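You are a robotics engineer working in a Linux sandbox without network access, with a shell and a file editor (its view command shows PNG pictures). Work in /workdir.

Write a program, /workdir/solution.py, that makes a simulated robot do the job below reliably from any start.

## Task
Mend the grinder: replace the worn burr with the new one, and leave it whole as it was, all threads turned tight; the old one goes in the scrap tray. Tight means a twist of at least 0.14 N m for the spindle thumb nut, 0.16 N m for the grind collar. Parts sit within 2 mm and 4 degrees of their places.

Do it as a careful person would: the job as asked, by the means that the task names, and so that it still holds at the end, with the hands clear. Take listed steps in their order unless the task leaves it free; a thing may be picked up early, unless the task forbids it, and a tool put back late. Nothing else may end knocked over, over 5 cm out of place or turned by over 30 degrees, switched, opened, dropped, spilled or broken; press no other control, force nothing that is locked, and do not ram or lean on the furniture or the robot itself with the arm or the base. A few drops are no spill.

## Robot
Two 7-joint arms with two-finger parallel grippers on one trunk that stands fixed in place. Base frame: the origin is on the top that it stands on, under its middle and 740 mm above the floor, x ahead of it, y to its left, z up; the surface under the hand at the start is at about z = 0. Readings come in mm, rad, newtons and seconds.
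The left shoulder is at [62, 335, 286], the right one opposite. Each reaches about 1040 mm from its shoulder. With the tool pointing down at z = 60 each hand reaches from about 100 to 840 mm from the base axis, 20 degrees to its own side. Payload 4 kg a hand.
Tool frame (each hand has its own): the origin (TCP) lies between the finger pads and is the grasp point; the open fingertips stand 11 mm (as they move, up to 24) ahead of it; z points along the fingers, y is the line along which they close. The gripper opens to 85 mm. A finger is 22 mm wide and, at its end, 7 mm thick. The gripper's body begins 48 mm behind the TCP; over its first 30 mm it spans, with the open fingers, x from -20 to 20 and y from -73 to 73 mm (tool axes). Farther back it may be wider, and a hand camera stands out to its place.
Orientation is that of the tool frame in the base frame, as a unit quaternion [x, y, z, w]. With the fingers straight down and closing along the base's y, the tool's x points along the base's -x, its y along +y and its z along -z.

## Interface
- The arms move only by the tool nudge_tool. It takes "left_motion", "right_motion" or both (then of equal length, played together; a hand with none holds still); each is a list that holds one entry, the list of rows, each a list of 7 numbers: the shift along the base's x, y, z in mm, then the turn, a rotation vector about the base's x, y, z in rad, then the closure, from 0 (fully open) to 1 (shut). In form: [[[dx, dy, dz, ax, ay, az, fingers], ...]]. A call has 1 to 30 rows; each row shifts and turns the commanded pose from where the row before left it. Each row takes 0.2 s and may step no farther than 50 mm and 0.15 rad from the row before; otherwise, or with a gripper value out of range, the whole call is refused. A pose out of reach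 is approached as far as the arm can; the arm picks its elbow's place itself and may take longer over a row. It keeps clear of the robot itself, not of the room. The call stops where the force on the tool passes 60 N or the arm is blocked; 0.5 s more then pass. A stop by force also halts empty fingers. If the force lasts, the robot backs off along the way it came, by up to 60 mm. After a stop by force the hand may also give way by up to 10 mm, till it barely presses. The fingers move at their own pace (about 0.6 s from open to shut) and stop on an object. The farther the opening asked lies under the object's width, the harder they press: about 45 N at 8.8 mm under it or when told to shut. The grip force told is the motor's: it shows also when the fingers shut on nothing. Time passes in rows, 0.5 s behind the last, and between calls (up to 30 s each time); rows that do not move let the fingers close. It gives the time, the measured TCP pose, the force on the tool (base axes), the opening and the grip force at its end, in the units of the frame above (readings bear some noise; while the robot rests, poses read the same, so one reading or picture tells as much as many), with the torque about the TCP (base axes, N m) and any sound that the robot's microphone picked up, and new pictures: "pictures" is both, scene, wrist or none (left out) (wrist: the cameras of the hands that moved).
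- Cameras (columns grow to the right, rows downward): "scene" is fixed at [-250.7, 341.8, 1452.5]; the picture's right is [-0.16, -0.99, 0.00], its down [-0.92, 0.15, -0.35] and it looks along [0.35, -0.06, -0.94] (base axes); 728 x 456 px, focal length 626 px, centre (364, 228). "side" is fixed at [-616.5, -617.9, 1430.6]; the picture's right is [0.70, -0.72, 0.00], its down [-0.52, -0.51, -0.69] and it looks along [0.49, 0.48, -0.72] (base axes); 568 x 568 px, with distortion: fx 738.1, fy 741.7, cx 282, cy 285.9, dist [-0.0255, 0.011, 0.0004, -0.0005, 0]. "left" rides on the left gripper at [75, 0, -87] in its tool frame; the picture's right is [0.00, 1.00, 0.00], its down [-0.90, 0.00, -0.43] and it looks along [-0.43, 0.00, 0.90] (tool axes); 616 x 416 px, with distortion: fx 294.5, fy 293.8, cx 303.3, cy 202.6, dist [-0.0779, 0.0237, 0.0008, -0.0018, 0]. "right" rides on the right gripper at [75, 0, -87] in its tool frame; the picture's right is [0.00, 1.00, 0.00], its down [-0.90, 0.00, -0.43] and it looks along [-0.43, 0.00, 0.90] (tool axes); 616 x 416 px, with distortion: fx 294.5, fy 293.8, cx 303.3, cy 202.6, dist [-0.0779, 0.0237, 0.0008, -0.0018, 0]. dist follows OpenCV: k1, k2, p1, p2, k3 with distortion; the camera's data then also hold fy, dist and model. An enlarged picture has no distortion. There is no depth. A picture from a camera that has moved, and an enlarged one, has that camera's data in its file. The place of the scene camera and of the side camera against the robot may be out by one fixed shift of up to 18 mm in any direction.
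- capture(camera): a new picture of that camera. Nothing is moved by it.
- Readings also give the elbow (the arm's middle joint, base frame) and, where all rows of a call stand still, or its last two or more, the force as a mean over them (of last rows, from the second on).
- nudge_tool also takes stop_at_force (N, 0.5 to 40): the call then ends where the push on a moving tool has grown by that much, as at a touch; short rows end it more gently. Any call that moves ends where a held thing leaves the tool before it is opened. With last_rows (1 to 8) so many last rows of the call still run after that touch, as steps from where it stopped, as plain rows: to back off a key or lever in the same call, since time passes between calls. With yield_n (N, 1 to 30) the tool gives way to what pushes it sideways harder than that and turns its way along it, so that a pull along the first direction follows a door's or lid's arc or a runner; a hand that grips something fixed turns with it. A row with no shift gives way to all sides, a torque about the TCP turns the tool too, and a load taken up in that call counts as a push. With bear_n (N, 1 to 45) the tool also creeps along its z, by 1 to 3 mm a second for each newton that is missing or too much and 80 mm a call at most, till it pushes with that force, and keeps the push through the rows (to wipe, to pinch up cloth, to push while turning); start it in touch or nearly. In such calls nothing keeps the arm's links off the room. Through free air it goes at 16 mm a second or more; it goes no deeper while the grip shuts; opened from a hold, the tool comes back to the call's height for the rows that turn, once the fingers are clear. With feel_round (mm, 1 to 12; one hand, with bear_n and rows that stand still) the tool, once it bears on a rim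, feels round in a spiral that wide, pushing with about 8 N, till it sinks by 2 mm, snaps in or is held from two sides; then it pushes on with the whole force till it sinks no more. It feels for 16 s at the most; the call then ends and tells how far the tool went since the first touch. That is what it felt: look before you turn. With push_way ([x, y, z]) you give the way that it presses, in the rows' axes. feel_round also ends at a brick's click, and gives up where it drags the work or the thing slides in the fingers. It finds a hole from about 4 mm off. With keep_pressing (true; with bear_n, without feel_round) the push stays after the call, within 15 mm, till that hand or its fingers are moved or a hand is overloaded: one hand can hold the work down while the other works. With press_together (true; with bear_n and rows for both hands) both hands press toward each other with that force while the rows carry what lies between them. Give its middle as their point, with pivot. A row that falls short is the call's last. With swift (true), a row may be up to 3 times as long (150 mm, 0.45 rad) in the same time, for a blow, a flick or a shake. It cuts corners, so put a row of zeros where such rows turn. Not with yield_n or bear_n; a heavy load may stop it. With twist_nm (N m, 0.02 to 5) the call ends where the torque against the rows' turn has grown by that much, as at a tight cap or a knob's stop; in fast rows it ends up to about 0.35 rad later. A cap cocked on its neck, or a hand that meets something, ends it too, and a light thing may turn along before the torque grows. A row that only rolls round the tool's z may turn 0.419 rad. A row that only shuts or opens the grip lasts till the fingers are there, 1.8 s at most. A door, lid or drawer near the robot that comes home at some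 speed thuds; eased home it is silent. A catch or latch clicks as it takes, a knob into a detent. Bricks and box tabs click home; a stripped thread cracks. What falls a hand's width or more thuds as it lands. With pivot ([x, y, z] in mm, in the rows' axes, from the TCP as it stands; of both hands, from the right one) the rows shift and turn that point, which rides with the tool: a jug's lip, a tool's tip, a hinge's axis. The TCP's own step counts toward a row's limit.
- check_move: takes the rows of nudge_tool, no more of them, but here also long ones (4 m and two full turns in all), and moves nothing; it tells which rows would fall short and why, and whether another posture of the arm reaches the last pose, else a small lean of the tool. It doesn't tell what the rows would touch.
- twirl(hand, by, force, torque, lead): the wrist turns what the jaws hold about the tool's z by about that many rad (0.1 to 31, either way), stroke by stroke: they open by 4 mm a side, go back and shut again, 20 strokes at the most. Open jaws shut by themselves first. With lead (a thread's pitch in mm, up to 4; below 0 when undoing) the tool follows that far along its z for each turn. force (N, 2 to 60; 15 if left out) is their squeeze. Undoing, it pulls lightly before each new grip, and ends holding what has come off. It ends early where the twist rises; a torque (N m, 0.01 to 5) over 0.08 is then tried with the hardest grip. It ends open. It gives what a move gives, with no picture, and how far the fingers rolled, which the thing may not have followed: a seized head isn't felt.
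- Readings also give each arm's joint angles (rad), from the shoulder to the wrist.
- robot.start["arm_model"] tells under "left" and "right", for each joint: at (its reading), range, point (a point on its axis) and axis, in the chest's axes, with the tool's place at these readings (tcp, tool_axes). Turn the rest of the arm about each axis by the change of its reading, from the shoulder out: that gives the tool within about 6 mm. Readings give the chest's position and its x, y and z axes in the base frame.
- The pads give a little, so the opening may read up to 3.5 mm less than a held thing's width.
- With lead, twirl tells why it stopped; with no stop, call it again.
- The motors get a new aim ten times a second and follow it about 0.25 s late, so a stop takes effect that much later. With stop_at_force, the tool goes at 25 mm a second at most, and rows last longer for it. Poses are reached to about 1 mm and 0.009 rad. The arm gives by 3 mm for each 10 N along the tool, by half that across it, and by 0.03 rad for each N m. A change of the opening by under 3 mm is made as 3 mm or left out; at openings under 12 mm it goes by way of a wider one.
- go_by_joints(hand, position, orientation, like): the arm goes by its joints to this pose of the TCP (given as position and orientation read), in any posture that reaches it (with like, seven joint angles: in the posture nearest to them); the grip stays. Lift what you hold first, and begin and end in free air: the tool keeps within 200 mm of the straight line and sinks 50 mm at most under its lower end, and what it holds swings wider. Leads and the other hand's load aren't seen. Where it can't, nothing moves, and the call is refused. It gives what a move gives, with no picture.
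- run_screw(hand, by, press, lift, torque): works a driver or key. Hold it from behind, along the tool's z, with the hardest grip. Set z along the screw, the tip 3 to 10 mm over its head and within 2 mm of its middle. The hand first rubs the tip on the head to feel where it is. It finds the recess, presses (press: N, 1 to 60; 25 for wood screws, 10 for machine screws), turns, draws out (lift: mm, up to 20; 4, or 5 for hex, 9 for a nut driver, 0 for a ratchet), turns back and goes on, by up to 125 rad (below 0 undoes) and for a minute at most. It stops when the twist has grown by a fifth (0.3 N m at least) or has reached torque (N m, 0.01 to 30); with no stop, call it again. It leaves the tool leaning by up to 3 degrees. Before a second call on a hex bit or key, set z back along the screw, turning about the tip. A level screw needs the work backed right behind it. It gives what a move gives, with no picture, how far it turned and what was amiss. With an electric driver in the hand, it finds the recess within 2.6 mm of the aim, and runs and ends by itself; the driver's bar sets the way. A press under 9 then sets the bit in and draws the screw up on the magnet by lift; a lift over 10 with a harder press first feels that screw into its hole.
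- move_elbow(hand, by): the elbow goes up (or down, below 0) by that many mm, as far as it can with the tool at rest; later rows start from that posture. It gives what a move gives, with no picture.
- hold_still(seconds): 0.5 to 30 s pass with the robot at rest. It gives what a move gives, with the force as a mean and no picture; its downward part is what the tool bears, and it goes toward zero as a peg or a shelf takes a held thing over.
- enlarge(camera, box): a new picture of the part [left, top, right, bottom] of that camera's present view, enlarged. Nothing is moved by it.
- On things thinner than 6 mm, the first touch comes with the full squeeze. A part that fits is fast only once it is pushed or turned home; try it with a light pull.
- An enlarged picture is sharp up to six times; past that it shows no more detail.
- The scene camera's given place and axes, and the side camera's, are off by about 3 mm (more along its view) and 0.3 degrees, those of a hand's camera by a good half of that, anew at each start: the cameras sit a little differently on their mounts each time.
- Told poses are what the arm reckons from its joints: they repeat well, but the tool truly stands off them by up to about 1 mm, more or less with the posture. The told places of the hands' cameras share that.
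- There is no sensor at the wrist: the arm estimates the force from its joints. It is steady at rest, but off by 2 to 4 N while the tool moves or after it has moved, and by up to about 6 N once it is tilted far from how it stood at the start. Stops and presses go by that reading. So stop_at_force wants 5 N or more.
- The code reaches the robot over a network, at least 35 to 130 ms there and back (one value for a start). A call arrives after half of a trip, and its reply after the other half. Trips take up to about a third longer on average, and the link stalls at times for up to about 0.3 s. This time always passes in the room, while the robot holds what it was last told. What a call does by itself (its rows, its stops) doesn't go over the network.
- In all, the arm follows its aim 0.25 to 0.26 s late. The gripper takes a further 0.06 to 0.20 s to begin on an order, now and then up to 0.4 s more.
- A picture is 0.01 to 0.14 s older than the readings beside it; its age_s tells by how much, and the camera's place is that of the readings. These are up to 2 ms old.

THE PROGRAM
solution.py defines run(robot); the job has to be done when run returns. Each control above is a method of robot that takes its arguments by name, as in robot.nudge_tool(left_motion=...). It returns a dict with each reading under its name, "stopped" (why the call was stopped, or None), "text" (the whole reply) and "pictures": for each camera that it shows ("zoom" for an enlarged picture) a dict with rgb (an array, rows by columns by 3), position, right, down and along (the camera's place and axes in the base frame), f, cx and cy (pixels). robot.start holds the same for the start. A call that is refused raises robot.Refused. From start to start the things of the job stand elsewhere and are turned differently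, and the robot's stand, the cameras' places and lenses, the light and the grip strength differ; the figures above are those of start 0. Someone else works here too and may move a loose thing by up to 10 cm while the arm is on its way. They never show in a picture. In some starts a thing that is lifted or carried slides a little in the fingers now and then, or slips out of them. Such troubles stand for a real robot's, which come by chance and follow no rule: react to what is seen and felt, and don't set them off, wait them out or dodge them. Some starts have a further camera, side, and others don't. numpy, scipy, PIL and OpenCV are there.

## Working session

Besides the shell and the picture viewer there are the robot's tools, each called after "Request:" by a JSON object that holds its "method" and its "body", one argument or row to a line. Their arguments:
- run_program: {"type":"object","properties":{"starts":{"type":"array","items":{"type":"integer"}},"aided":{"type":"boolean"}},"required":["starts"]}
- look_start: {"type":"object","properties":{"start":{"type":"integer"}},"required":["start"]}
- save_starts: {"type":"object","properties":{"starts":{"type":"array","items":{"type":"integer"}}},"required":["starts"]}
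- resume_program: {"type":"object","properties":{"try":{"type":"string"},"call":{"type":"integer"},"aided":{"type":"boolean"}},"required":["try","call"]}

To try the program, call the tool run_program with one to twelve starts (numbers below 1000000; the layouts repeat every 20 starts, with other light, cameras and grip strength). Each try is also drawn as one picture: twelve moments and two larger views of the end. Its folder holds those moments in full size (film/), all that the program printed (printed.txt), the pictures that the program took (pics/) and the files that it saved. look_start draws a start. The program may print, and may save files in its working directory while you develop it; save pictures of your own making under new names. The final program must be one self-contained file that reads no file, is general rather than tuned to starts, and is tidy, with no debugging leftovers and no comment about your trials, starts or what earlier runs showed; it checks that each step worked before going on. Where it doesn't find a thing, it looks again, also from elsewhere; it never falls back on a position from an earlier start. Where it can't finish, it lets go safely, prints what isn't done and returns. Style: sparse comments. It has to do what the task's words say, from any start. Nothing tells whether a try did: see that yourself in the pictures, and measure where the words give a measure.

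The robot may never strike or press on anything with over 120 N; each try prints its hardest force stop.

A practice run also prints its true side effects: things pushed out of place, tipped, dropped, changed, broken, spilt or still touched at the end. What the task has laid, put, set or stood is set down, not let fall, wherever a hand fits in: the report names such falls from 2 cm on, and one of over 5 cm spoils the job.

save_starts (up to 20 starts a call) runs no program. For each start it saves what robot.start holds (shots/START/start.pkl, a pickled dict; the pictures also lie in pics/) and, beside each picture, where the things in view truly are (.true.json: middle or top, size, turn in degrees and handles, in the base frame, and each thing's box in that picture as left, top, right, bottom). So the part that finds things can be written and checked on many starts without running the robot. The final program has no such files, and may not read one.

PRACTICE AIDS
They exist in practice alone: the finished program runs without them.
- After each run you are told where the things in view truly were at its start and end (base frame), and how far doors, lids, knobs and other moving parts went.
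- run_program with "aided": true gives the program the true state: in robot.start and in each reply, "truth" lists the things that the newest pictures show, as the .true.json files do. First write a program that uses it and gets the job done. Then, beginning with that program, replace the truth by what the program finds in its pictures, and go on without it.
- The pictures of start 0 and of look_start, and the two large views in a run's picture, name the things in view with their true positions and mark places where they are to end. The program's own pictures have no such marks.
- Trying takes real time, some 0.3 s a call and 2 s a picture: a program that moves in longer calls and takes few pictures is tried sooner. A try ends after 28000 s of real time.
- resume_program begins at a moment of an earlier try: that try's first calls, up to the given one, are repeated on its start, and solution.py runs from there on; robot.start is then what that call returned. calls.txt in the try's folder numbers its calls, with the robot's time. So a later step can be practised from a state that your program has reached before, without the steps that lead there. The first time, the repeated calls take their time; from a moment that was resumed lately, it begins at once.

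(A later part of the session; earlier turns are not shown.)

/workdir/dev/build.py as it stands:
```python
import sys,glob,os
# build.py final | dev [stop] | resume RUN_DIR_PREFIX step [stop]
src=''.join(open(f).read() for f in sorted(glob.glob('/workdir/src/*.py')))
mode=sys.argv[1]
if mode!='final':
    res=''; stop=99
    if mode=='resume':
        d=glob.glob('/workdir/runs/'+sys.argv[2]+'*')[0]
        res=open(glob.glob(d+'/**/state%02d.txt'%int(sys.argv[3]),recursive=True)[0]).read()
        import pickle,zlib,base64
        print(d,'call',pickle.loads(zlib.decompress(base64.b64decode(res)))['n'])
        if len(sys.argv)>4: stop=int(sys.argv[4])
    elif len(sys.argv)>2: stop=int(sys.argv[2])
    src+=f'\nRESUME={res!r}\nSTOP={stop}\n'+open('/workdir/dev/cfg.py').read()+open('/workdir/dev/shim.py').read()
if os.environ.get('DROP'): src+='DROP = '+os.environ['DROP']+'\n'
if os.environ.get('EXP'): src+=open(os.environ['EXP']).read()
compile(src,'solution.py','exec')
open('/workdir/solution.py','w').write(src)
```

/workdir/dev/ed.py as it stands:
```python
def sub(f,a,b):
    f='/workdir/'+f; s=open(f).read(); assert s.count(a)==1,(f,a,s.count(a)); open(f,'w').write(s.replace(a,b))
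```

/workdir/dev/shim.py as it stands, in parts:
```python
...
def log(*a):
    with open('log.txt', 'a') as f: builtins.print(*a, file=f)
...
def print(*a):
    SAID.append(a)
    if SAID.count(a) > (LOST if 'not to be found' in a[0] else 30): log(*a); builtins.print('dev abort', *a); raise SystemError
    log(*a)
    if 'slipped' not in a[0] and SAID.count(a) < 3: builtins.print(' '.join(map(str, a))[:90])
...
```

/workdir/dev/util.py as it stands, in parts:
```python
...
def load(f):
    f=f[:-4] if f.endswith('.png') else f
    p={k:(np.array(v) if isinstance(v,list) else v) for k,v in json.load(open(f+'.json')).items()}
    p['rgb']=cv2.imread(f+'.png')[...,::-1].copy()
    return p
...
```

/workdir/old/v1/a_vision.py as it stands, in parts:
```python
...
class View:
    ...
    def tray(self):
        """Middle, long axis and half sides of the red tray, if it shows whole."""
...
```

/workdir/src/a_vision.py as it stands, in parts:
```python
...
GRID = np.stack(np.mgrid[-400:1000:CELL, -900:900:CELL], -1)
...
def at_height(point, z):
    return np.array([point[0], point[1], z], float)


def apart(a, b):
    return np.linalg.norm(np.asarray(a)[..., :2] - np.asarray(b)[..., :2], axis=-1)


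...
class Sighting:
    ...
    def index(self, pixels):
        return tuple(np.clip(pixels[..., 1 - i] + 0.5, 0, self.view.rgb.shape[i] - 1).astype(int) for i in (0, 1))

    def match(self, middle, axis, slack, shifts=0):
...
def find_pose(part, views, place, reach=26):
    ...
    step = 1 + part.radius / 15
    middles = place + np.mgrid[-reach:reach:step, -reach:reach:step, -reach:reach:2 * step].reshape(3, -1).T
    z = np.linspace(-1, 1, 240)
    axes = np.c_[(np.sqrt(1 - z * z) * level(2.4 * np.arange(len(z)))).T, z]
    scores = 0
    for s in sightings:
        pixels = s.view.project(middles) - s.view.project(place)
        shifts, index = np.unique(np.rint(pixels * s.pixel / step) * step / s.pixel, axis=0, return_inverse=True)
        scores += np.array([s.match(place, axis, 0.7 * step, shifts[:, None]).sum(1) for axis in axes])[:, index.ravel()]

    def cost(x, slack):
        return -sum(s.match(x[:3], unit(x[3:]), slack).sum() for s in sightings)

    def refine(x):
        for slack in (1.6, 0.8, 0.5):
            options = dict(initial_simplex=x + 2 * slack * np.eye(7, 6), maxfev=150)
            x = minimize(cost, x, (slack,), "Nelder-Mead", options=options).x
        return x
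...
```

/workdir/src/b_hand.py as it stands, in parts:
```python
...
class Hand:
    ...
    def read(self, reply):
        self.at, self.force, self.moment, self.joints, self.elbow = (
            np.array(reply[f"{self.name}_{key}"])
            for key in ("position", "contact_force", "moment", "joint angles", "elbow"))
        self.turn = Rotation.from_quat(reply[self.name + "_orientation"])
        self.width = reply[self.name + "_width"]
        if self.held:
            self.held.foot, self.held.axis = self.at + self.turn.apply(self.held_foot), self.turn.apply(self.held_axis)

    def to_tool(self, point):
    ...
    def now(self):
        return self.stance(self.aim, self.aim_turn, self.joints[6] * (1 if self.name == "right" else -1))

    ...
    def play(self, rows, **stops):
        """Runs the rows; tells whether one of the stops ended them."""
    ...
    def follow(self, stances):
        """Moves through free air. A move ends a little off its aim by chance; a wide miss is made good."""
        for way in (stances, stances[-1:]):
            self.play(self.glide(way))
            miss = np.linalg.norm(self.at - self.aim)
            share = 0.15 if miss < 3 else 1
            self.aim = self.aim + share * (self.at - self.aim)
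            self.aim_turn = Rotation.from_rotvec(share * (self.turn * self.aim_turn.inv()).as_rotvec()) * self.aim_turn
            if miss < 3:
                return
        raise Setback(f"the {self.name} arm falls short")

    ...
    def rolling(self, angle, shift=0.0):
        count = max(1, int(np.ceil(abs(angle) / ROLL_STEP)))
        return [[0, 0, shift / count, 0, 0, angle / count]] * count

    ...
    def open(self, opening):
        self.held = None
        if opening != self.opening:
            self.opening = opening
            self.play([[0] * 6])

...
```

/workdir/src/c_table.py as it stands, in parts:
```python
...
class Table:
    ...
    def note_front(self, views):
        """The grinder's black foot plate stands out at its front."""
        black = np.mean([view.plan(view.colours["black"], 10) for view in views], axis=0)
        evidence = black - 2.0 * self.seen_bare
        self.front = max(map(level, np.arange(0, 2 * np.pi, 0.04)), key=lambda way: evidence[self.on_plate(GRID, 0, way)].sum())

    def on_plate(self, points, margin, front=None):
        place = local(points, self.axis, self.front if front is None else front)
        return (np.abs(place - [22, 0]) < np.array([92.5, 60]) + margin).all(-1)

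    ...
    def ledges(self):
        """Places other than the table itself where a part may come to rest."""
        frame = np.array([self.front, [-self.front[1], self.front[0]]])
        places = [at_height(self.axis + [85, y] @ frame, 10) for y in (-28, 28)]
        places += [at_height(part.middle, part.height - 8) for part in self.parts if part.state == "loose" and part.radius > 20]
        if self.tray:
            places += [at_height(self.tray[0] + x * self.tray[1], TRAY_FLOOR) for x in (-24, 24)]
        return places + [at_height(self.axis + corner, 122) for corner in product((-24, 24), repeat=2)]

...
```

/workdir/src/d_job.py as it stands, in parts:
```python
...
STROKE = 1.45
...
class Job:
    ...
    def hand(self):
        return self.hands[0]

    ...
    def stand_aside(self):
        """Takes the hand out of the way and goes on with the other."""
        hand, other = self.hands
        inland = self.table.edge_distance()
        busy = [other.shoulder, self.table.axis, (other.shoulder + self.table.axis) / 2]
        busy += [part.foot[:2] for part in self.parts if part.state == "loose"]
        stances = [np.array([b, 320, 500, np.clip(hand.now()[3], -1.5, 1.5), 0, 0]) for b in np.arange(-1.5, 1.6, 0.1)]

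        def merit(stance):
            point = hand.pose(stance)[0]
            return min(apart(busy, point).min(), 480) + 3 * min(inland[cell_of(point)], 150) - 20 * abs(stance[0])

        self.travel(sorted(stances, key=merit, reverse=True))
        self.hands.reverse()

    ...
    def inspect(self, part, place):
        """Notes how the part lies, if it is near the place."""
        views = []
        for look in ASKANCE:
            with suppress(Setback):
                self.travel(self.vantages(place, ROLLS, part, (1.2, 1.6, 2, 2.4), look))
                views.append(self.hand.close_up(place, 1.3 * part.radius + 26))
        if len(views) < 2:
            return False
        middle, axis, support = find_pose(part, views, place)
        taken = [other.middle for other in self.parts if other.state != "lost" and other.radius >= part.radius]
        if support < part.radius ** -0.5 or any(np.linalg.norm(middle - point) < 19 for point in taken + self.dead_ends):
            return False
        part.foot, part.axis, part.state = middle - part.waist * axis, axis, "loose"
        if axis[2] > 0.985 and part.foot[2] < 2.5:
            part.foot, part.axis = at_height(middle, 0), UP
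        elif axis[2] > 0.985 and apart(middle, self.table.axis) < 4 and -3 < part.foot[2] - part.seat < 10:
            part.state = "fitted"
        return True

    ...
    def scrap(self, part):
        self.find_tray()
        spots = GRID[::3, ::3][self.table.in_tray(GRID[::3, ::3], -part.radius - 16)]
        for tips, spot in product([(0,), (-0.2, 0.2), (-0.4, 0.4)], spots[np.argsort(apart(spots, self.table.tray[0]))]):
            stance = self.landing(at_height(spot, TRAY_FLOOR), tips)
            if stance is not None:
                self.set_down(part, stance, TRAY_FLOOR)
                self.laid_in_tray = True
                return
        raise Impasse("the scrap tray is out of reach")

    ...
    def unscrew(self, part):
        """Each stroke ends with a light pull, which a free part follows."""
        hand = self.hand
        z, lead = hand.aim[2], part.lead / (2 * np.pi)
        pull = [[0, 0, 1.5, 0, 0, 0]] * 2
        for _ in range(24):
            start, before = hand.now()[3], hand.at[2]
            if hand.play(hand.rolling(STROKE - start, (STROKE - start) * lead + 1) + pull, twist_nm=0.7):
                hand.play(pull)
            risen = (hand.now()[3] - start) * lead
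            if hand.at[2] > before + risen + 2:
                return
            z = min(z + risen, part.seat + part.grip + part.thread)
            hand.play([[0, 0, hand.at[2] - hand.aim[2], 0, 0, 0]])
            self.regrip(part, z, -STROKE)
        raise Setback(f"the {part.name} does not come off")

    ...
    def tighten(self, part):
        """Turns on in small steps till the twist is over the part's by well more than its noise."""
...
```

```bash
cd /workdir && python3 - <<'E'
import re,glob,numpy as np
for d in sorted(glob.glob('runs/02[6-9]*')):
    L=open(d+'/log.txt').read().split('\n'); on=None; out=[]; mz=[]
    for l in L:
        m=re.match(r'  > screw_on \((.*)\)',l)
        if m: on=m[1]; mz=[]
        m=re.search(r' n1 d\S+.*? a-0.04 .* w (\S+) g (\S+) .* Mz (\S+)',l)
        if m and on: mz.append((float(m[2]),float(m[3]),float(m[1])))
        if '< tighten' in l:
            if on=='nut':
                idle=[v for g,v,w in mz if g<10]; o=[v-np.mean(idle) for g,v,w in mz if g>10]
                out.append('%s g%.0f sd%.2f n%d %s'%(l[-5:].strip()[0],mz[-1][0],np.std(idle),len(o),' '.join('%.2f'%v for v in o[-8:]) if 'True' in l else '%.2f'%np.mean(o[-8:])))
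            mz=[]
    if out: print(d[5:].replace('_start',':'),*out,sep=' | ')
E
```

```text
026:44 | T g38 sd0.08 n13 0.15 0.08 0.03 0.04 -0.07 0.10 0.27 0.57
026:48 | F g45 sd0.08 n28 0.13 | T g45 sd0.04 n2 0.32 0.41
026:50 | T g41 sd0.04 n3 0.19 0.43 0.49
026:51 | T g44 sd0.06 n16 0.06 0.04 -0.13 0.14 0.24 0.22 0.39 0.51
026:53 | F g39 sd0.04 n28 -0.06 | T g39 sd0.02 n15 0.15 0.10 -0.02 -0.07 0.03 0.20 0.39 0.50
026:54 | T g41 sd0.04 n2 0.36 0.34
026:55 | T g42 sd0.09 n19 0.08 0.09 0.14 -0.05 0.11 0.18 0.43 0.48
026:56 | T g47 sd0.02 n20 0.13 0.11 0.19 0.17 0.23 0.23 0.35 0.45
026:57 | T g38 sd0.06 n4 0.26 0.27 0.31 0.55
026:58 | T g35 sd0.05 n3 0.24 0.39 0.46
026:59 | T g42 sd0.06 n15 0.03 -0.20 0.01 0.17 0.20 0.26 0.35 0.45
027:41 | F g40 sd0.10 n28 0.05 | T g40 sd0.08 n3 0.19 0.32 0.51
027:43 | T g46 sd0.04 n2 0.39 0.31
027:49 | T g35 sd0.04 n2 0.42 0.40
028:42 | T g38 sd0.06 n2 0.30 0.48
028:44 | T g38 sd0.09 n2 0.39 0.29
028:47 | T g44 sd0.05 n6 -0.08 -0.20 0.16 0.27 0.32 0.52
028:48 | F g44 sd0.12 n28 0.04 | F g45 sd0.05 n28 0.02 | T g44 sd0.09 n2 0.38 0.40
028:51 | T g44 sd0.10 n4 -0.03 0.13 0.41 0.32
028:52 | F g36 sd0.06 n28 0.20 | F g37 sd0.10 n28 0.02 | F g36 sd0.09 n28 0.07 | F g37 sd0.10 n28 0.10 | T g37 sd0.09 n17 0.12 -0.08 -0.27 -0.01 0.07 0.21 0.37 0.46
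028:58 | F g35 sd0.06 n28 0.01 | F g36 sd0.06 n28 0.10 | T g36 sd0.06 n9 -0.03 -0.05 -0.03 0.09 0.16 0.22 0.34 0.37
029:44 | T g38 sd0.06 n8 -0.09 -0.06 0.14 0.09 0.14 0.30 0.34 0.33
029:47 | T g43 sd0.03 n10 -0.18 -0.23 -0.07 0.12 0.33 0.27 0.34 0.29
029:51 | T g43 sd0.02 n14 0.15 0.10 0.11 0.11 0.03 0.15 0.24 0.45
029:57 | F g38 sd0.04 n28 0.04 | T g38 sd0.06 n4 0.22 0.37 0.29 0.38
```

```bash
cd /workdir && ls runs/026_start44 | head -40; cat runs/026_start44/printed.txt | tail -20; grep -n "screw_on (nut)" -B6 runs/026_start44/log.txt | cut -c1-200; awk '/screw_on \(nut\)/{f=1} f{print} /< tighten/{if(f)exit}' runs/026_start44/log.txt | tail -42 | cut -c1-220
```

```text
calls.txt
film
film.png
log.txt
pics
printed.txt
solution.py
state00.txt
state01.txt
state02.txt
state03.txt
state04.txt
state05.txt
state06.txt
state07.txt
state08.txt
state09.txt
state10.txt
state11.txt
state12.txt
state13.txt
The grinder is mended.
476-    #303 t424.0 enlarge {'camera': 'right', 'box': [222, 70, 384, 180]}
477-  < find_face (new burr [342.58  28.46 148.  ] 12) = ([342.98  28.36 147.68] 0.94)
478-  < measure (new burr [342.58  28.46 126.  ]) = [343.02  28.41 126.  ]
479-    #304 t425.6 r n3 d[27.5 35.6  0. ] a-0.00 o6  -> [342.4, 28.2, 219.4] w 20.4 g 37.7 F [-0.9, 0.3, -2.9] Mz -0.06 q7 0.136 el 31 
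480-    #305 t426.5 r n2 d[  0.    0.  -22.9] a0.00 o6  -> [343.2, 28.2, 197.2] w 20.4 g 37.8 F [-1.2, -0.3, -1.0] Mz 0.16 q7 0.143 el 32 
481-    #306 t428.8 r n7 d[  0.    0.  -18.5] a0.00 o6 {'stop_at_force': 6} -> [343.2, 28.6, 182.6] w 19.5 g 37.9 F [-0.6, -0.8, 0.0] Mz 0.15 q7 0.148 el 32 ["stopped in row 7 (right hand): the force 
482:  > screw_on (nut)
    #345 t524.4 r n16 d[0.  0.  0.5] a2.90 o30  -> [342.9, 28.6, 172.8] w 30.3 g 0.0 F [-0.5, -1.0, -0.9] Mz 0.05 q7 1.391 el -22 
    #346 t525.3 r n1 d[0. 0. 0.] a0.00 o6  -> [342.5, 28.5, 172.8] w 20.7 g 37.8 F [-1.5, -2.1, 0.0] Mz 0.04 q7 1.391 el -22 
    #347 t528.8 r n15 d[ 0.   0.  -1.1] a-2.90 o6 {'twist_nm': 0.3} -> [343.2, 28.0, 172.1] w 20.7 g 38.1 F [0.5, -0.4, -0.5] Mz 0.06 q7 -1.133 el 81 
    #348 t529.8 r n1 d[0. 0. 0.] a0.00 o30  -> [342.5, 28.5, 172.0] w 30.3 g 0.1 F [-0.4, -0.3, -0.8] Mz -0.1 q7 -1.127 el 81 
    #349 t533.5 r n16 d[0.  0.  0.5] a2.90 o30  -> [342.6, 28.7, 172.0] w 30.3 g 0.1 F [-1.3, 0.3, -1.6] Mz -0.03 q7 1.386 el -23 
    #350 t534.5 r n1 d[0. 0. 0.] a0.00 o6  -> [342.4, 28.5, 172.0] w 20.7 g 37.7 F [-1.3, -0.2, -1.0] Mz -0.07 q7 1.386 el -23 
    #351 t538.1 r n15 d[ 0.   0.  -1.1] a-2.90 o6 {'twist_nm': 0.3} -> [343.5, 27.9, 171.3] w 20.7 g 37.7 F [-0.1, -2.2, 1.4] Mz -0.04 q7 -1.131 el 79 
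    #352 t539.5 r n1 d[0. 0. 0.] a0.00 o30  -> [343.4, 27.9, 171.2] w 29.7 g 0.0 F [-1.7, -0.5, -0.3] Mz -0.03 q7 -1.136 el 80 
    #353 t543.2 r n16 d[0.  0.  0.5] a2.90 o30  -> [343.1, 28.4, 171.2] w 29.7 g 0.1 F [-0.8, -0.2, -1.1] Mz -0.13 q7 1.388 el -23 
    #354 t544.4 r n1 d[0. 0. 0.] a0.00 o6  -> [342.9, 28.2, 171.4] w 19.5 g 37.8 F [-2.1, -1.6, 0.2] Mz -0.07 q7 1.386 el -24 
    #355 t548.7 r n15 d[ 0.   0.  -1.1] a-2.90 o6 {'twist_nm': 0.3} -> [343.0, 27.9, 171.3] w 19.5 g 37.9 F [-0.3, 0.0, 3.6] Mz 0.0 q7 -1.136 el 79 
        TRUTH new burr [344.0, 28.0, 137.0] 0 147.0
    #356 t550.1 r n1 d[0. 0. 0.] a0.00 o30  -> [343.0, 27.8, 171.1] w 30.3 g 0.1 F [-1.2, 1.8, -0.7] Mz -0.02 q7 -1.14 el 79 
    #357 t553.8 r n16 d[0.  0.  0.5] a2.90 o30  -> [342.7, 29.0, 169.8] w 30.3 g 0.0 F [0.2, 1.0, -0.4] Mz 0.11 q7 1.381 el -25 
    #358 t554.8 r n1 d[0. 0. 0.] a0.00 o6  -> [342.3, 28.6, 169.9] w 20.4 g 37.6 F [-1.2, -0.9, 0.2] Mz 0.01 q7 1.381 el -25 
        TRUTH new burr [343.0, 28.0, 137.0] 0 147.0
    #359 t557.5 r n15 d[ 0.   0.  -1.1] a-2.90 o6 {'twist_nm': 0.3} -> [342.9, 28.2, 170.6] w 20.4 g 38.0 F [-2.6, -1.8, 0.6] Mz -0.18 q7 -0.215 el 36 ['stopped in row 11 (right hand): the torque grew by the amount asked
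    #360 t558.6 r n1 d[0. 0. 0.] a0.00 o30  -> [343.3, 28.6, 170.6] w 30.3 g 0.0 F [-0.6, -0.1, -0.3] Mz -0.13 q7 -0.213 el 36 
    #361 t560.4 r n6 d[-0.3  0.3  1. ] a0.97 o30  -> [343.3, 28.6, 172.2] w 30.3 g 0.0 F [-0.1, 0.4, -1.6] Mz -0.08 q7 0.627 el -1 
    #362 t561.1 r n1 d[0. 0. 0.] a-0.04 o30  -> [343.6, 28.6, 172.5] w 30.3 g 0.1 F [-0.2, 0.4, -0.9] Mz -0.2 q7 0.592 el 0 
    #363 t561.9 r n1 d[0. 0. 0.] a-0.04 o30  -> [343.5, 28.7, 172.4] w 30.3 g 0.0 F [-0.3, -0.5, -1.0] Mz -0.14 q7 0.559 el 2 
    #364 t562.6 r n1 d[0. 0. 0.] a-0.04 o30  -> [343.6, 28.6, 172.4] w 30.3 g 0.1 F [-0.2, -0.1, -1.7] Mz -0.07 q7 0.52 el 3 
    #365 t563.4 r n1 d[0. 0. 0.] a-0.04 o30  -> [343.6, 28.5, 172.3] w 30.3 g 0.0 F [-1.0, -0.3, -0.9] Mz -0.12 q7 0.508 el 8 
    #366 t564.1 r n1 d[0. 0. 0.] a-0.04 o30  -> [343.5, 28.6, 172.3] w 30.3 g 0.0 F [-1.3, 0.8, -1.4] Mz -0.12 q7 0.471 el 9 
    #367 t565.0 r n1 d[0. 0. 0.] a-0.04 o30  -> [342.9, 29.0, 172.2] w 30.3 g 0.0 F [-1.6, 1.4, -1.0] Mz 0.09 q7 0.435 el 11 
    #368 t565.8 r n1 d[0. 0. 0.] a-0.04 o30  -> [343.7, 28.6, 172.2] w 30.3 g 0.1 F [0.2, 0.3, -1.4] Mz -0.08 q7 0.4 el 12 
    #369 t566.5 r n1 d[0. 0. 0.] a-0.04 o30  -> [343.6, 28.6, 172.2] w 30.3 g 0.1 F [1.2, -0.1, -2.1] Mz -0.13 q7 0.37 el 13 
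    #370 t567.6 r n1 d[0. 0. 0.] a0.00 o6  -> [343.1, 28.7, 172.2] w 20.7 g 37.6 F [0.7, 0.0, -1.6] Mz 0.05 q7 0.361 el 13 
    #371 t568.4 r n1 d[0. 0. 0.] a-0.04 o6  -> [343.1, 28.7, 172.2] w 20.7 g 37.9 F [0.1, 0.9, -0.9] Mz 0.21 q7 0.337 el 14 
    #372 t569.1 r n1 d[0. 0. 0.] a-0.04 o6  -> [343.1, 28.7, 172.2] w 20.7 g 38.3 F [-0.5, 0.5, -1.0] Mz 0.21 q7 0.302 el 16 
    #373 t569.9 r n1 d[0. 0. 0.] a-0.04 o6  -> [343.2, 28.7, 172.2] w 20.7 g 37.6 F [-0.3, 0.8, -0.8] Mz 0.2 q7 0.267 el 17 
    #374 t570.6 r n1 d[0. 0. 0.] a-0.04 o6  -> [343.2, 28.8, 172.2] w 20.7 g 37.9 F [-0.8, 0.3, -0.4] Mz 0.13 q7 0.23 el 18 
    #375 t571.4 r n1 d[0. 0. 0.] a-0.04 o6  -> [343.3, 28.8, 172.2] w 20.7 g 38.2 F [-1.0, -0.3, -0.7] Mz 0.0 q7 0.194 el 19 
    #376 t572.1 r n1 d[0. 0. 0.] a-0.04 o6  -> [343.3, 28.7, 172.1] w 20.7 g 37.7 F [-0.8, 0.3, -0.1] Mz 0.05 q7 0.152 el 21 
    #377 t573.0 r n1 d[0. 0. 0.] a-0.04 o6  -> [343.3, 28.7, 172.1] w 20.4 g 37.9 F [-0.4, 0.2, -0.7] Mz -0.02 q7 0.122 el 22 
    #378 t573.7 r n1 d[0. 0. 0.] a-0.04 o6  -> [343.4, 28.7, 172.1] w 20.4 g 37.6 F [0.7, -0.4, -0.5] Mz -0.07 q7 0.08 el 23 
    #379 t574.5 r n1 d[0. 0. 0.] a-0.04 o6  -> [343.4, 28.7, 172.1] w 20.1 g 37.8 F [0.5, -0.2, -0.1] Mz -0.06 q7 0.047 el 24 
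    #380 t575.2 r n1 d[0. 0. 0.] a-0.04 o6  -> [343.5, 28.6, 172.1] w 20.1 g 37.8 F [-1.0, -0.2, -2.3] Mz -0.17 q7 0.012 el 26 
    #381 t576.0 r n1 d[0. 0. 0.] a-0.04 o6  -> [343.5, 28.6, 172.2] w 19.5 g 37.5 F [-2.4, -0.6, -1.5] Mz 0.0 q7 -0.023 el 27 
    #382 t576.7 r n1 d[0. 0. 0.] a-0.04 o6  -> [343.6, 28.6, 172.2] w 19.5 g 38.3 F [-2.3, -0.8, -1.4] Mz 0.17 q7 -0.051 el 28 
    #383 t577.4 r n1 d[0. 0. 0.] a-0.04 o6  -> [343.6, 28.6, 172.2] w 19.5 g 38.1 F [-1.2, 0.2, -1.5] Mz 0.47 q7 -0.086 el 29 
  < tighten (nut) = True
```

```bash
cd /workdir && cp -r src old/v4 && python3 - <<'E'
import sys; sys.path.insert(0,'dev')
from ed import sub
help(sub)
E
cat dev/ed.py; awk 'length>118{print FILENAME":"FNR": "length}' src/*.py
```

```text
Help on function sub in module ed:

sub(f, a, b)

def sub(f,a,b):
    f='/workdir/'+f; s=open(f).read(); assert s.count(a)==1,(f,a,s.count(a)); open(f,'w').write(s.replace(a,b))
src/a_vision.py:342: 121
src/b_hand.py:34: 119
src/b_hand.py:110: 119
src/c_table.py:35: 128
src/c_table.py:48: 128
src/d_job.py:104: 119
src/d_job.py:199: 121
src/d_job.py:223: 120
src/d_job.py:425: 121
src/d_job.py:522: 119
```

```bash
cd /workdir && python3 - <<'E'
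import glob,json,collections
c=collections.Counter()
for d in glob.glob('shots/*'):
    names=set()
    for f in glob.glob(d+'/**/*.true.json',recursive=True):
        t=json.load(open(f))
        t=t if isinstance(t,list) else t.get('things',t)
        for x in t: names.add(x['name'])
    c.update(names)
print(c)
E
```

```text
Counter({'timber hopper lid': 20, 'amber bean hopper': 20, 'new burr': 20, 'decaf scrap': 20, 'grind collar': 20, 'decaf grinder body': 19, 'scrap tray': 15, 'grinder leaflet': 8})
```

View /workdir/runs/030_start41/film.png

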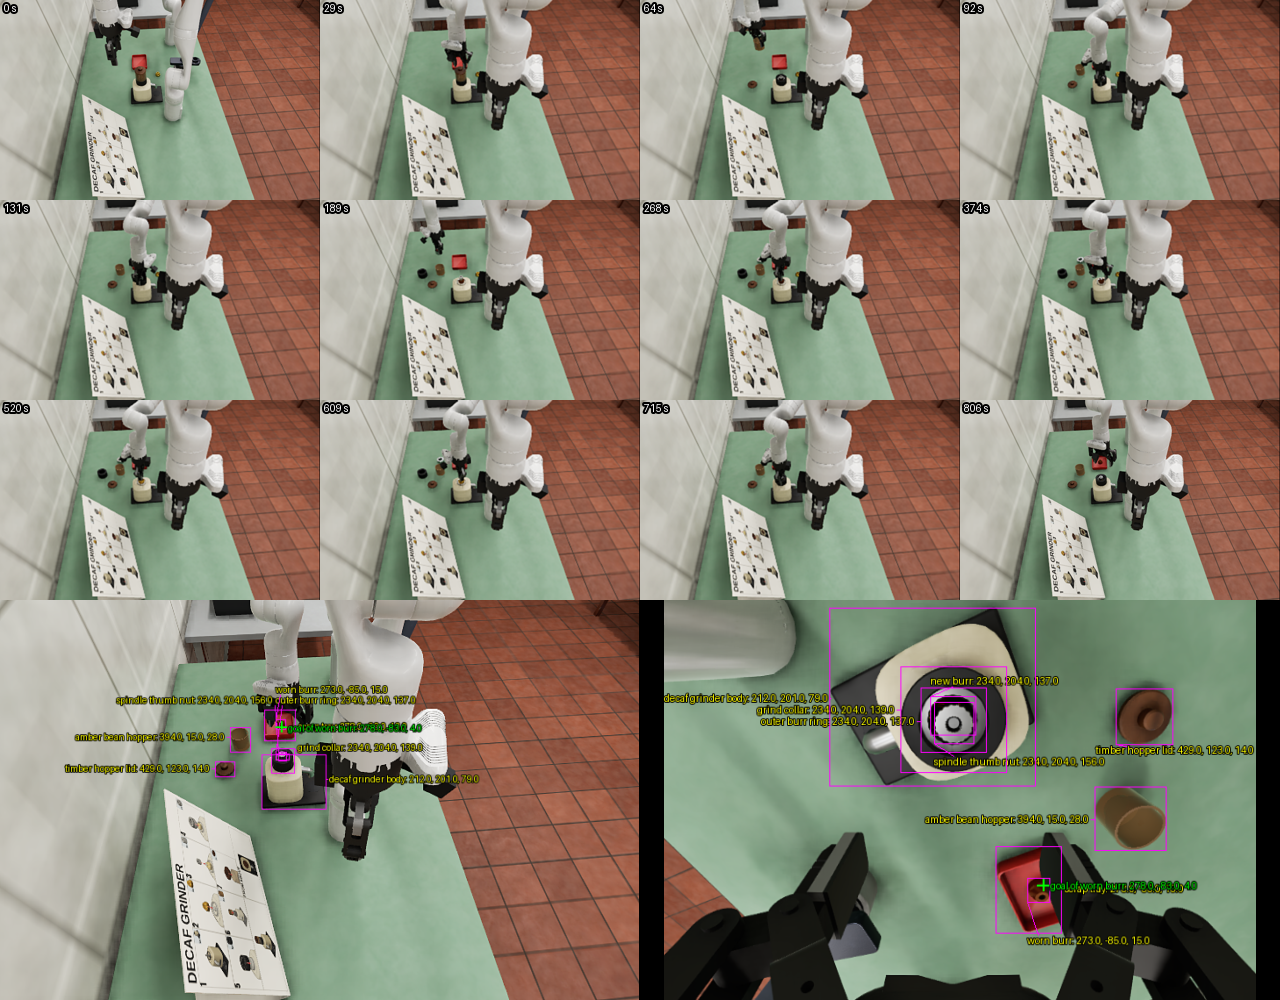

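```bash
cd /workdir && grep -n "^STOP" runs/030_start41/solution.py; python3 - <<'E'
import sys; sys.path.insert(0,'dev')
from ed import sub
sub('src/d_job.py','''        for _ in range(24):
            start = hand.now()[3]
            angle = -STROKE - start
            stopped = hand.play(hand.rolling(angle, angle * part.lead / (2 * np.pi) - 0.5), twist_nm=0.3)
            turned += (start - hand.now()[3]) / (2 * np.pi)
            if (stopped or turned > part.turns + 1) and self.tighten(part):
''','''        for _ in range(30):
            start = hand.now()[3]
            angle = -STROKE - start
            hand.play(hand.rolling(angle, angle * part.lead / (2 * np.pi) - 0.5), twist_nm=0.3)
            turned += (start - hand.now()[3]) / (2 * np.pi)
            if turned > part.turns - 0.02 and self.tighten(part):
''')
sub('src/a_vision.py','''        scores += np.array([s.match(place, axis, 0.7 * step, shifts[:, None]).sum(1) for axis in axes])[:, index.ravel()]
''','''        matches = np.array([s.match(place, axis, 0.7 * step, shifts[:, None]).sum(1) for axis in axes])
        scores += matches[:, index.ravel()]
''')
sub('src/b_hand.py','''            self.held.foot, self.held.axis = self.at + self.turn.apply(self.held_foot), self.turn.apply(self.held_axis)
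''','''            self.held.foot = self.at + self.turn.apply(self.held_foot)
            self.held.axis = self.turn.apply(self.held_axis)
''')
sub('src/b_hand.py','''            self.aim_turn = Rotation.from_rotvec(share * (self.turn * self.aim_turn.inv()).as_rotvec()) * self.aim_turn
''','''            skew = (self.turn * self.aim_turn.inv()).as_rotvec()
            self.aim_turn = Rotation.from_rotvec(share * skew) * self.aim_turn
''')
sub('src/c_table.py','''        self.front = max(map(level, np.arange(0, 2 * np.pi, 0.04)), key=lambda way: evidence[self.on_plate(GRID, 0, way)].sum())
''','''        ways = map(level, np.arange(0, 2 * np.pi, 0.04))
        self.front = max(ways, key=lambda way: evidence[self.on_plate(GRID, 0, way)].sum())
''')
sub('src/c_table.py','''        places += [at_height(part.middle, part.height - 8) for part in self.parts if part.state == "loose" and part.radius > 20]
''','''        places += [at_height(part.middle, part.height - 8)
                   for part in self.parts if part.state == "loose" and part.radius > 20]
''')
sub('src/d_job.py','''        stances = [np.array([b, 320, 500, np.clip(hand.now()[3], -1.5, 1.5), 0, 0]) for b in np.arange(-1.5, 1.6, 0.1)]
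''','''        roll = np.clip(hand.now()[3], -1.5, 1.5)
        stances = [np.array([bearing, 320, 500, roll, 0, 0]) for bearing in np.arange(-1.5, 1.6, 0.1)]
''')
sub('src/d_job.py','''        taken = [other.middle for other in self.parts if other.state != "lost" and other.radius >= part.radius]
        if support < part.radius ** -0.5 or any(np.linalg.norm(middle - point) < 19 for point in taken + self.dead_ends):
''','''        others = [other for other in self.parts if other.state != "lost" and other.radius >= part.radius]
        taken = [other.middle for other in others] + self.dead_ends
        if support < part.radius ** -0.5 or any(np.linalg.norm(middle - point) < 19 for point in taken):
''')
sub('src/d_job.py','''        for tips, spot in product([(0,), (-0.2, 0.2), (-0.4, 0.4)], spots[np.argsort(apart(spots, self.table.tray[0]))]):
''','''        spots = spots[np.argsort(apart(spots, self.table.tray[0]))]
        for tips, spot in product([(0,), (-0.2, 0.2), (-0.4, 0.4)], spots):
''')
E
awk 'length>120{print FILENAME":"FNR": "length}' src/*.py; python3 dev/build.py final && wc solution.py
```

```text
1280:STOP=11
 1285  6989 61131 solution.py
```

Request:
{"method": "run_program", "body": {
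  "starts": [100,101,102,103,104,105,106,107,108,109]
}}

```text
start 100: the program ran to its end; ended at 829 s after 583 calls; force stops 0; side effects: none; picture: runs/031_start100/film.png
truly, at the start (base frame, mm): new burr middle [86.0, -58.0, 11.0], turned 42.0 degrees; amber bean hopper middle [212.0, 174.0, 179.0], turned -78.0 degrees; timber hopper lid middle [212.0, 174.0, 215.0], turned -78.0 degrees; grind collar middle [212.0, 174.0, 139.0], turned -78.0 degrees; decaf scrap top [268.0, 15.0, 4.0], turned 2.0 degrees; decaf grinder body middle [190.0, 170.0, 79.0], turned -78.0 degrees; scrap tray middle [268.0, 15.0, 13.0], turned 2.0 degrees; grinder leaflet middle [352.0, 534.0, 133.0], turned -91.0 degrees
truly, at the end (base frame, mm): new burr middle [212.0, 174.0, 137.0], turned 155.0 degrees; amber bean hopper middle [212.0, 173.0, 179.0], turned -66.0 degrees; timber hopper lid middle [212.0, 174.0, 215.0], turned -77.0 degrees; grind collar middle [212.0, 174.0, 139.0], turned -160.0 degrees; worn burr middle [272.0, 13.0, 15.0], turned -93.0 degrees; decaf scrap top [268.0, 15.0, 4.0], turned 2.0 degrees; scrap tray middle [268.0, 15.0, 13.0], turned 2.0 degrees; decaf grinder body middle [190.0, 169.0, 79.0], turned -78.0 degrees
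The grinder is mended.

start 101: the program ran to its end; ended at 1000 s after 705 calls; force stops 0; side effects: none; picture: runs/031_start101/film.png
truly, at the start (base frame, mm): new burr middle [150.0, 27.0, 11.0], turned 151.0 degrees; amber bean hopper middle [234.0, 204.0, 179.0], turned -83.0 degrees; timber hopper lid middle [234.0, 204.0, 215.0], turned -83.0 degrees; grind collar middle [234.0, 204.0, 139.0], turned -83.0 degrees; decaf scrap top [278.0, -83.0, 4.0], turned -83.0 degrees; scrap tray middle [278.0, -83.0, 13.0], turned -83.0 degrees; decaf grinder body middle [212.0, 201.0, 79.0], turned -83.0 degrees; grinder leaflet middle [343.0, 594.0, 133.0], turned -71.0 degrees
truly, at the end (base frame, mm): new burr middle [235.0, 204.0, 137.0], turned 164.0 degrees; amber bean hopper middle [235.0, 204.0, 179.0], turned -83.0 degrees; timber hopper lid middle [235.0, 204.0, 215.0], turned -84.0 degrees; grind collar middle [234.0, 204.0, 139.0], turned -163.0 degrees; worn burr middle [284.0, -84.0, 15.0], turned -177.0 degrees; decaf scrap top [278.0, -83.0, 4.0], turned -83.0 degrees; scrap tray middle [278.0, -83.0, 13.0], turned -83.0 degrees; decaf grinder body middle [212.0, 201.0, 79.0], turned -83.0 degrees
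Setback: the worn burr slipped out of the fingers
Setback: the worn burr slipped out of the fingers
Setback: the collar does not go on
The grinder is mended.

start 102: the program ran to its end; ended at 1269 s after 894 calls; force stops 0; side effects: none; picture: runs/031_start102/film.png
truly, at the start (base frame, mm): new burr middle [400.0, 22.0, 11.0], turned 121.0 degrees; amber bean hopper middle [328.0, 124.0, 179.0], turned -85.0 degrees; timber hopper lid middle [328.0, 124.0, 215.0], turned -85.0 degrees; grind collar middle [328.0, 124.0, 139.0], turned -85.0 degrees; decaf scrap top [218.0, -102.0, 4.0], turned -65.0 degrees; decaf grinder body middle [306.0, 122.0, 79.0], turned -85.0 degrees; scrap tray middle [218.0, -102.0, 13.0], turned -65.0 degrees
truly, at the end (base frame, mm): new burr middle [328.0, 124.0, 137.0], turned 79.0 degrees; amber bean hopper middle [328.0, 124.0, 179.0], turned -86.0 degrees; timber hopper lid middle [328.0, 125.0, 215.0], turned -85.0 degrees; grind collar middle [328.0, 124.0, 139.0], turned -168.0 degrees; worn burr middle [224.0, -97.0, 15.0], turned -106.0 degrees; decaf scrap top [218.0, -102.0, 4.0], turned -65.0 degrees; scrap tray middle [218.0, -102.0, 13.0], turned -65.0 degrees; decaf grinder body middle [306.0, 122.0, 79.0], turned -85.0 degrees
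Setback: the new burr slipped out of the fingers
Setback: the new burr is not to be found
The grinder is mended.

start 103: the program ran to its end; ended at 1137 s after 826 calls; force stops 0; side effects: none; picture: runs/031_start103/film.png
truly, at the start (base frame, mm): new burr middle [6.0, 111.0, 11.0], turned 68.0 degrees; amber bean hopper middle [267.0, 247.0, 179.0], turned -88.0 degrees; timber hopper lid middle [267.0, 247.0, 215.0], turned -88.0 degrees; grind collar middle [267.0, 247.0, 139.0], turned -88.0 degrees; decaf scrap top [286.0, -43.0, 4.0], turned -88.0 degrees; scrap tray middle [286.0, -43.0, 13.0], turned -88.0 degrees; grinder leaflet middle [408.0, 607.0, 133.0], turned -88.0 degrees; decaf grinder body middle [244.0, 246.0, 79.0], turned -88.0 degrees
truly, at the end (base frame, mm): new burr middle [267.0, 247.0, 137.0], turned 41.0 degrees; amber bean hopper middle [267.0, 247.0, 179.0], turned 40.0 degrees; timber hopper lid middle [267.0, 247.0, 215.0], turned -89.0 degrees; grind collar middle [267.0, 247.0, 139.0], turned -170.0 degrees; worn burr middle [285.0, -48.0, 15.0], turned -107.0 degrees; decaf scrap top [286.0, -43.0, 4.0], turned -88.0 degrees; scrap tray middle [286.0, -43.0, 13.0], turned -88.0 degrees; decaf grinder body middle [244.0, 246.0, 79.0], turned -88.0 degrees
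Setback: the lid slipped out of the fingers
Setback: the lid slipped out of the fingers
Setback: the fingers missed the lid
Setback: the hopper slipped out of the fingers
Setback: the hopper slipped out of the fingers
Setback: the new burr slipped out of the fingers
The grinder is mended.

start 104: the program ran to its end; ended at 774 s after 536 calls; force stops 0; side effects: none; picture: runs/031_start104/film.png
truly, at the start (base frame, mm): new burr middle [96.0, -75.0, 11.0], turned 89.0 degrees; amber bean hopper middle [343.0, 28.0, 179.0], turned -99.0 degrees; timber hopper lid middle [343.0, 28.0, 215.0], turned -99.0 degrees; grind collar middle [343.0, 28.0, 139.0], turned -99.0 degrees; decaf scrap top [313.0, -157.0, 4.0], turned -30.0 degrees; decaf grinder body middle [321.0, 31.0, 79.0], turned -99.0 degrees
truly, at the end (base frame, mm): new burr middle [343.0, 28.0, 137.0], turned 165.0 degrees; amber bean hopper middle [343.0, 28.0, 179.0], turned -99.0 degrees; timber hopper lid middle [343.0, 28.0, 215.0], turned -98.0 degrees; grind collar middle [343.0, 28.0, 139.0], turned 178.0 degrees; worn burr middle [310.0, -155.0, 15.0], turned -115.0 degrees; decaf scrap top [313.0, -157.0, 4.0], turned -30.0 degrees; scrap tray middle [313.0, -157.0, 13.0], turned -30.0 degrees; decaf grinder body middle [321.0, 31.0, 79.0], turned -99.0 degrees
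The grinder is mended.

start 105: the program ran to its end; ended at 793 s after 532 calls; force stops 0; side effects: none; picture: runs/031_start105/film.png
truly, at the start (base frame, mm): new burr middle [233.0, -6.0, 11.0], turned 176.0 degrees; amber bean hopper middle [341.0, 191.0, 179.0], turned -79.0 degrees; timber hopper lid middle [341.0, 191.0, 215.0], turned -79.0 degrees; grind collar middle [341.0, 191.0, 139.0], turned -79.0 degrees; decaf scrap top [407.0, -92.0, 4.0], turned -79.0 degrees; scrap tray middle [407.0, -92.0, 13.0], turned -79.0 degrees; decaf grinder body middle [319.0, 187.0, 79.0], turned -79.0 degrees
truly, at the end (base frame, mm): new burr middle [341.0, 191.0, 137.0], turned 175.0 degrees; amber bean hopper middle [341.0, 191.0, 179.0], turned -79.0 degrees; timber hopper lid middle [342.0, 191.0, 215.0], turned -79.0 degrees; grind collar middle [341.0, 191.0, 139.0], turned -143.0 degrees; worn burr middle [404.0, -95.0, 15.0], turned -105.0 degrees; decaf scrap top [407.0, -92.0, 4.0], turned -79.0 degrees; scrap tray middle [407.0, -92.0, 13.0], turned -79.0 degrees; decaf grinder body middle [319.0, 187.0, 79.0], turned -79.0 degrees
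The grinder is mended.

start 106: the program ran to its end; ended at 816 s after 548 calls; force stops 0; side effects: none; picture: runs/031_start106/film.png
truly, at the start (base frame, mm): new burr middle [163.0, 18.0, 11.0], turned 31.0 degrees; amber bean hopper middle [372.0, 185.0, 179.0], turned -90.0 degrees; timber hopper lid middle [372.0, 185.0, 215.0], turned -90.0 degrees; grind collar middle [372.0, 185.0, 139.0], turned -90.0 degrees; decaf scrap top [393.0, 30.0, 4.0], turned -31.0 degrees; decaf grinder body middle [349.0, 185.0, 79.0], turned -90.0 degrees
truly, at the end (base frame, mm): new burr middle [372.0, 185.0, 137.0], turned 15.0 degrees; amber bean hopper middle [372.0, 184.0, 179.0], turned -90.0 degrees; timber hopper lid middle [372.0, 185.0, 215.0], turned -89.0 degrees; grind collar middle [372.0, 185.0, 139.0], turned -173.0 degrees; worn burr middle [393.0, 35.0, 15.0], turned -100.0 degrees; decaf scrap top [393.0, 30.0, 4.0], turned -31.0 degrees; scrap tray middle [393.0, 30.0, 13.0], turned -31.0 degrees; decaf grinder body middle [349.0, 185.0, 79.0], turned -90.0 degrees
The grinder is mended.

start 107: the program ran to its end; ended at 861 s after 572 calls; force stops 0; side effects: none; picture: runs/031_start107/film.png
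truly, at the start (base frame, mm): new burr middle [120.0, -21.0, 11.0], turned 128.0 degrees; amber bean hopper middle [275.0, 61.0, 179.0], turned -91.0 degrees; timber hopper lid middle [275.0, 61.0, 215.0], turned -91.0 degrees; grind collar middle [275.0, 61.0, 139.0], turned -91.0 degrees; decaf scrap top [281.0, -230.0, 4.0], turned -91.0 degrees; decaf grinder body middle [253.0, 61.0, 79.0], turned -91.0 degrees
truly, at the end (base frame, mm): new burr middle [277.0, 60.0, 137.0], turned -179.0 degrees; amber bean hopper middle [277.0, 59.0, 179.0], turned -84.0 degrees; timber hopper lid middle [277.0, 60.0, 215.0], turned -91.0 degrees; grind collar middle [277.0, 59.0, 139.0], turned -168.0 degrees; worn burr middle [284.0, -229.0, 15.0], turned -127.0 degrees; decaf scrap top [281.0, -230.0, 4.0], turned -91.0 degrees; scrap tray middle [281.0, -230.0, 13.0], turned -91.0 degrees; decaf grinder body middle [254.0, 60.0, 79.0], turned -91.0 degrees; grinder leaflet middle [442.0, 448.0, 133.0], turned -79.0 degrees
Setback: the hopper does not sit right
The grinder is mended.

start 108: the program ran to its end; ended at 820 s after 583 calls; force stops 0; side effects: none; picture: runs/031_start108/film.png
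truly, at the start (base frame, mm): new burr middle [126.0, -1.0, 11.0], turned -83.0 degrees; amber bean hopper middle [282.0, 66.0, 179.0], turned -103.0 degrees; timber hopper lid middle [282.0, 66.0, 215.0], turned -103.0 degrees; grind collar middle [282.0, 66.0, 139.0], turned -103.0 degrees; decaf scrap top [109.0, -130.0, 4.0], turned 128.0 degrees; decaf grinder body middle [260.0, 71.0, 79.0], turned -103.0 degrees; grinder leaflet middle [505.0, 333.0, 133.0], turned -97.0 degrees
truly, at the end (base frame, mm): new burr middle [282.0, 66.0, 137.0], turned 134.0 degrees; amber bean hopper middle [282.0, 66.0, 179.0], turned -103.0 degrees; timber hopper lid middle [282.0, 65.0, 215.0], turned -103.0 degrees; grind collar middle [282.0, 66.0, 139.0], turned 175.0 degrees; worn burr middle [117.0, -131.0, 15.0], turned -107.0 degrees; decaf scrap top [109.0, -130.0, 4.0], turned 128.0 degrees; scrap tray middle [109.0, -130.0, 13.0], turned 128.0 degrees; decaf grinder body middle [260.0, 71.0, 79.0], turned -103.0 degrees
Setback: the fingers missed the new burr
The grinder is mended.

start 109: the program ran to its end; ended at 820 s after 545 calls; force stops 0; side effects: none; picture: runs/031_start109/film.png
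truly, at the start (base frame, mm): new burr middle [433.0, 79.0, 11.0], turned -116.0 degrees; amber bean hopper middle [347.0, 181.0, 179.0], turned -84.0 degrees; timber hopper lid middle [347.0, 181.0, 215.0], turned -84.0 degrees; grind collar middle [347.0, 181.0, 139.0], turned -84.0 degrees; decaf scrap top [298.0, -85.0, 4.0], turned -129.0 degrees; decaf grinder body middle [325.0, 179.0, 79.0], turned -84.0 degrees; scrap tray middle [298.0, -85.0, 13.0], turned -129.0 degrees
truly, at the end (base frame, mm): new burr middle [347.0, 181.0, 137.0], turned -138.0 degrees; amber bean hopper middle [348.0, 181.0, 179.0], turned -84.0 degrees; timber hopper lid middle [347.0, 181.0, 215.0], turned -85.0 degrees; grind collar middle [347.0, 181.0, 139.0], turned -2.0 degrees; worn burr middle [295.0, -84.0, 15.0], turned -151.0 degrees; decaf scrap top [298.0, -85.0, 4.0], turned -129.0 degrees; scrap tray middle [298.0, -85.0, 13.0], turned -129.0 degrees; decaf grinder body middle [325.0, 179.0, 79.0], turned -84.0 degrees
The grinder is mended.
```

```bash
cd /workdir && cp -r src old/v5 && cp solution.py old/solution_031.py; cat $(ls shots/0/pics/*scene.true.json shots/0/*scene.true.json 2>/dev/null | head -1) | python3 -c "
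import json,sys
t=json.load(sys.stdin)
for x in (t if isinstance(t,list) else [t]): print(x)" | cut -c1-400; ls runs/031_start102; head -5 runs/031_start102/calls.txt | cut -c1-300; cat runs/031_start102/printed.txt
```

```text
{'time_s': 0.0, 'things': [{'name': 'new burr', 'centre': [86.0, -58.0, 11.0], 'size': [32.0, 32.0, 22.0], 'yaw': 42.0, 'tilt': 0, 'foot_top_z': [0.0, 22.0], 'box': [507, 284, 520, 298]}, {'name': 'amber bean hopper', 'centre': [212.0, 174.0, 179.0], 'size': [58.0, 58.0, 56.0], 'yaw': -78.0, 'tilt': 0, 'foot_top_z': [151.0, 207.0], 'box': [397, 229, 425, 247]}, {'name': 'timber hopper lid', 'centr
calls.txt
film
film.png
pics
printed.txt
solution.py
1 0.2 s capture
2 0.4 s capture
3 0.5 s capture
4 0.7 s capture
5 1.4 s check_move
Setback: the new burr slipped out of the fingers
Setback: the new burr is not to be found
The grinder is mended.
```

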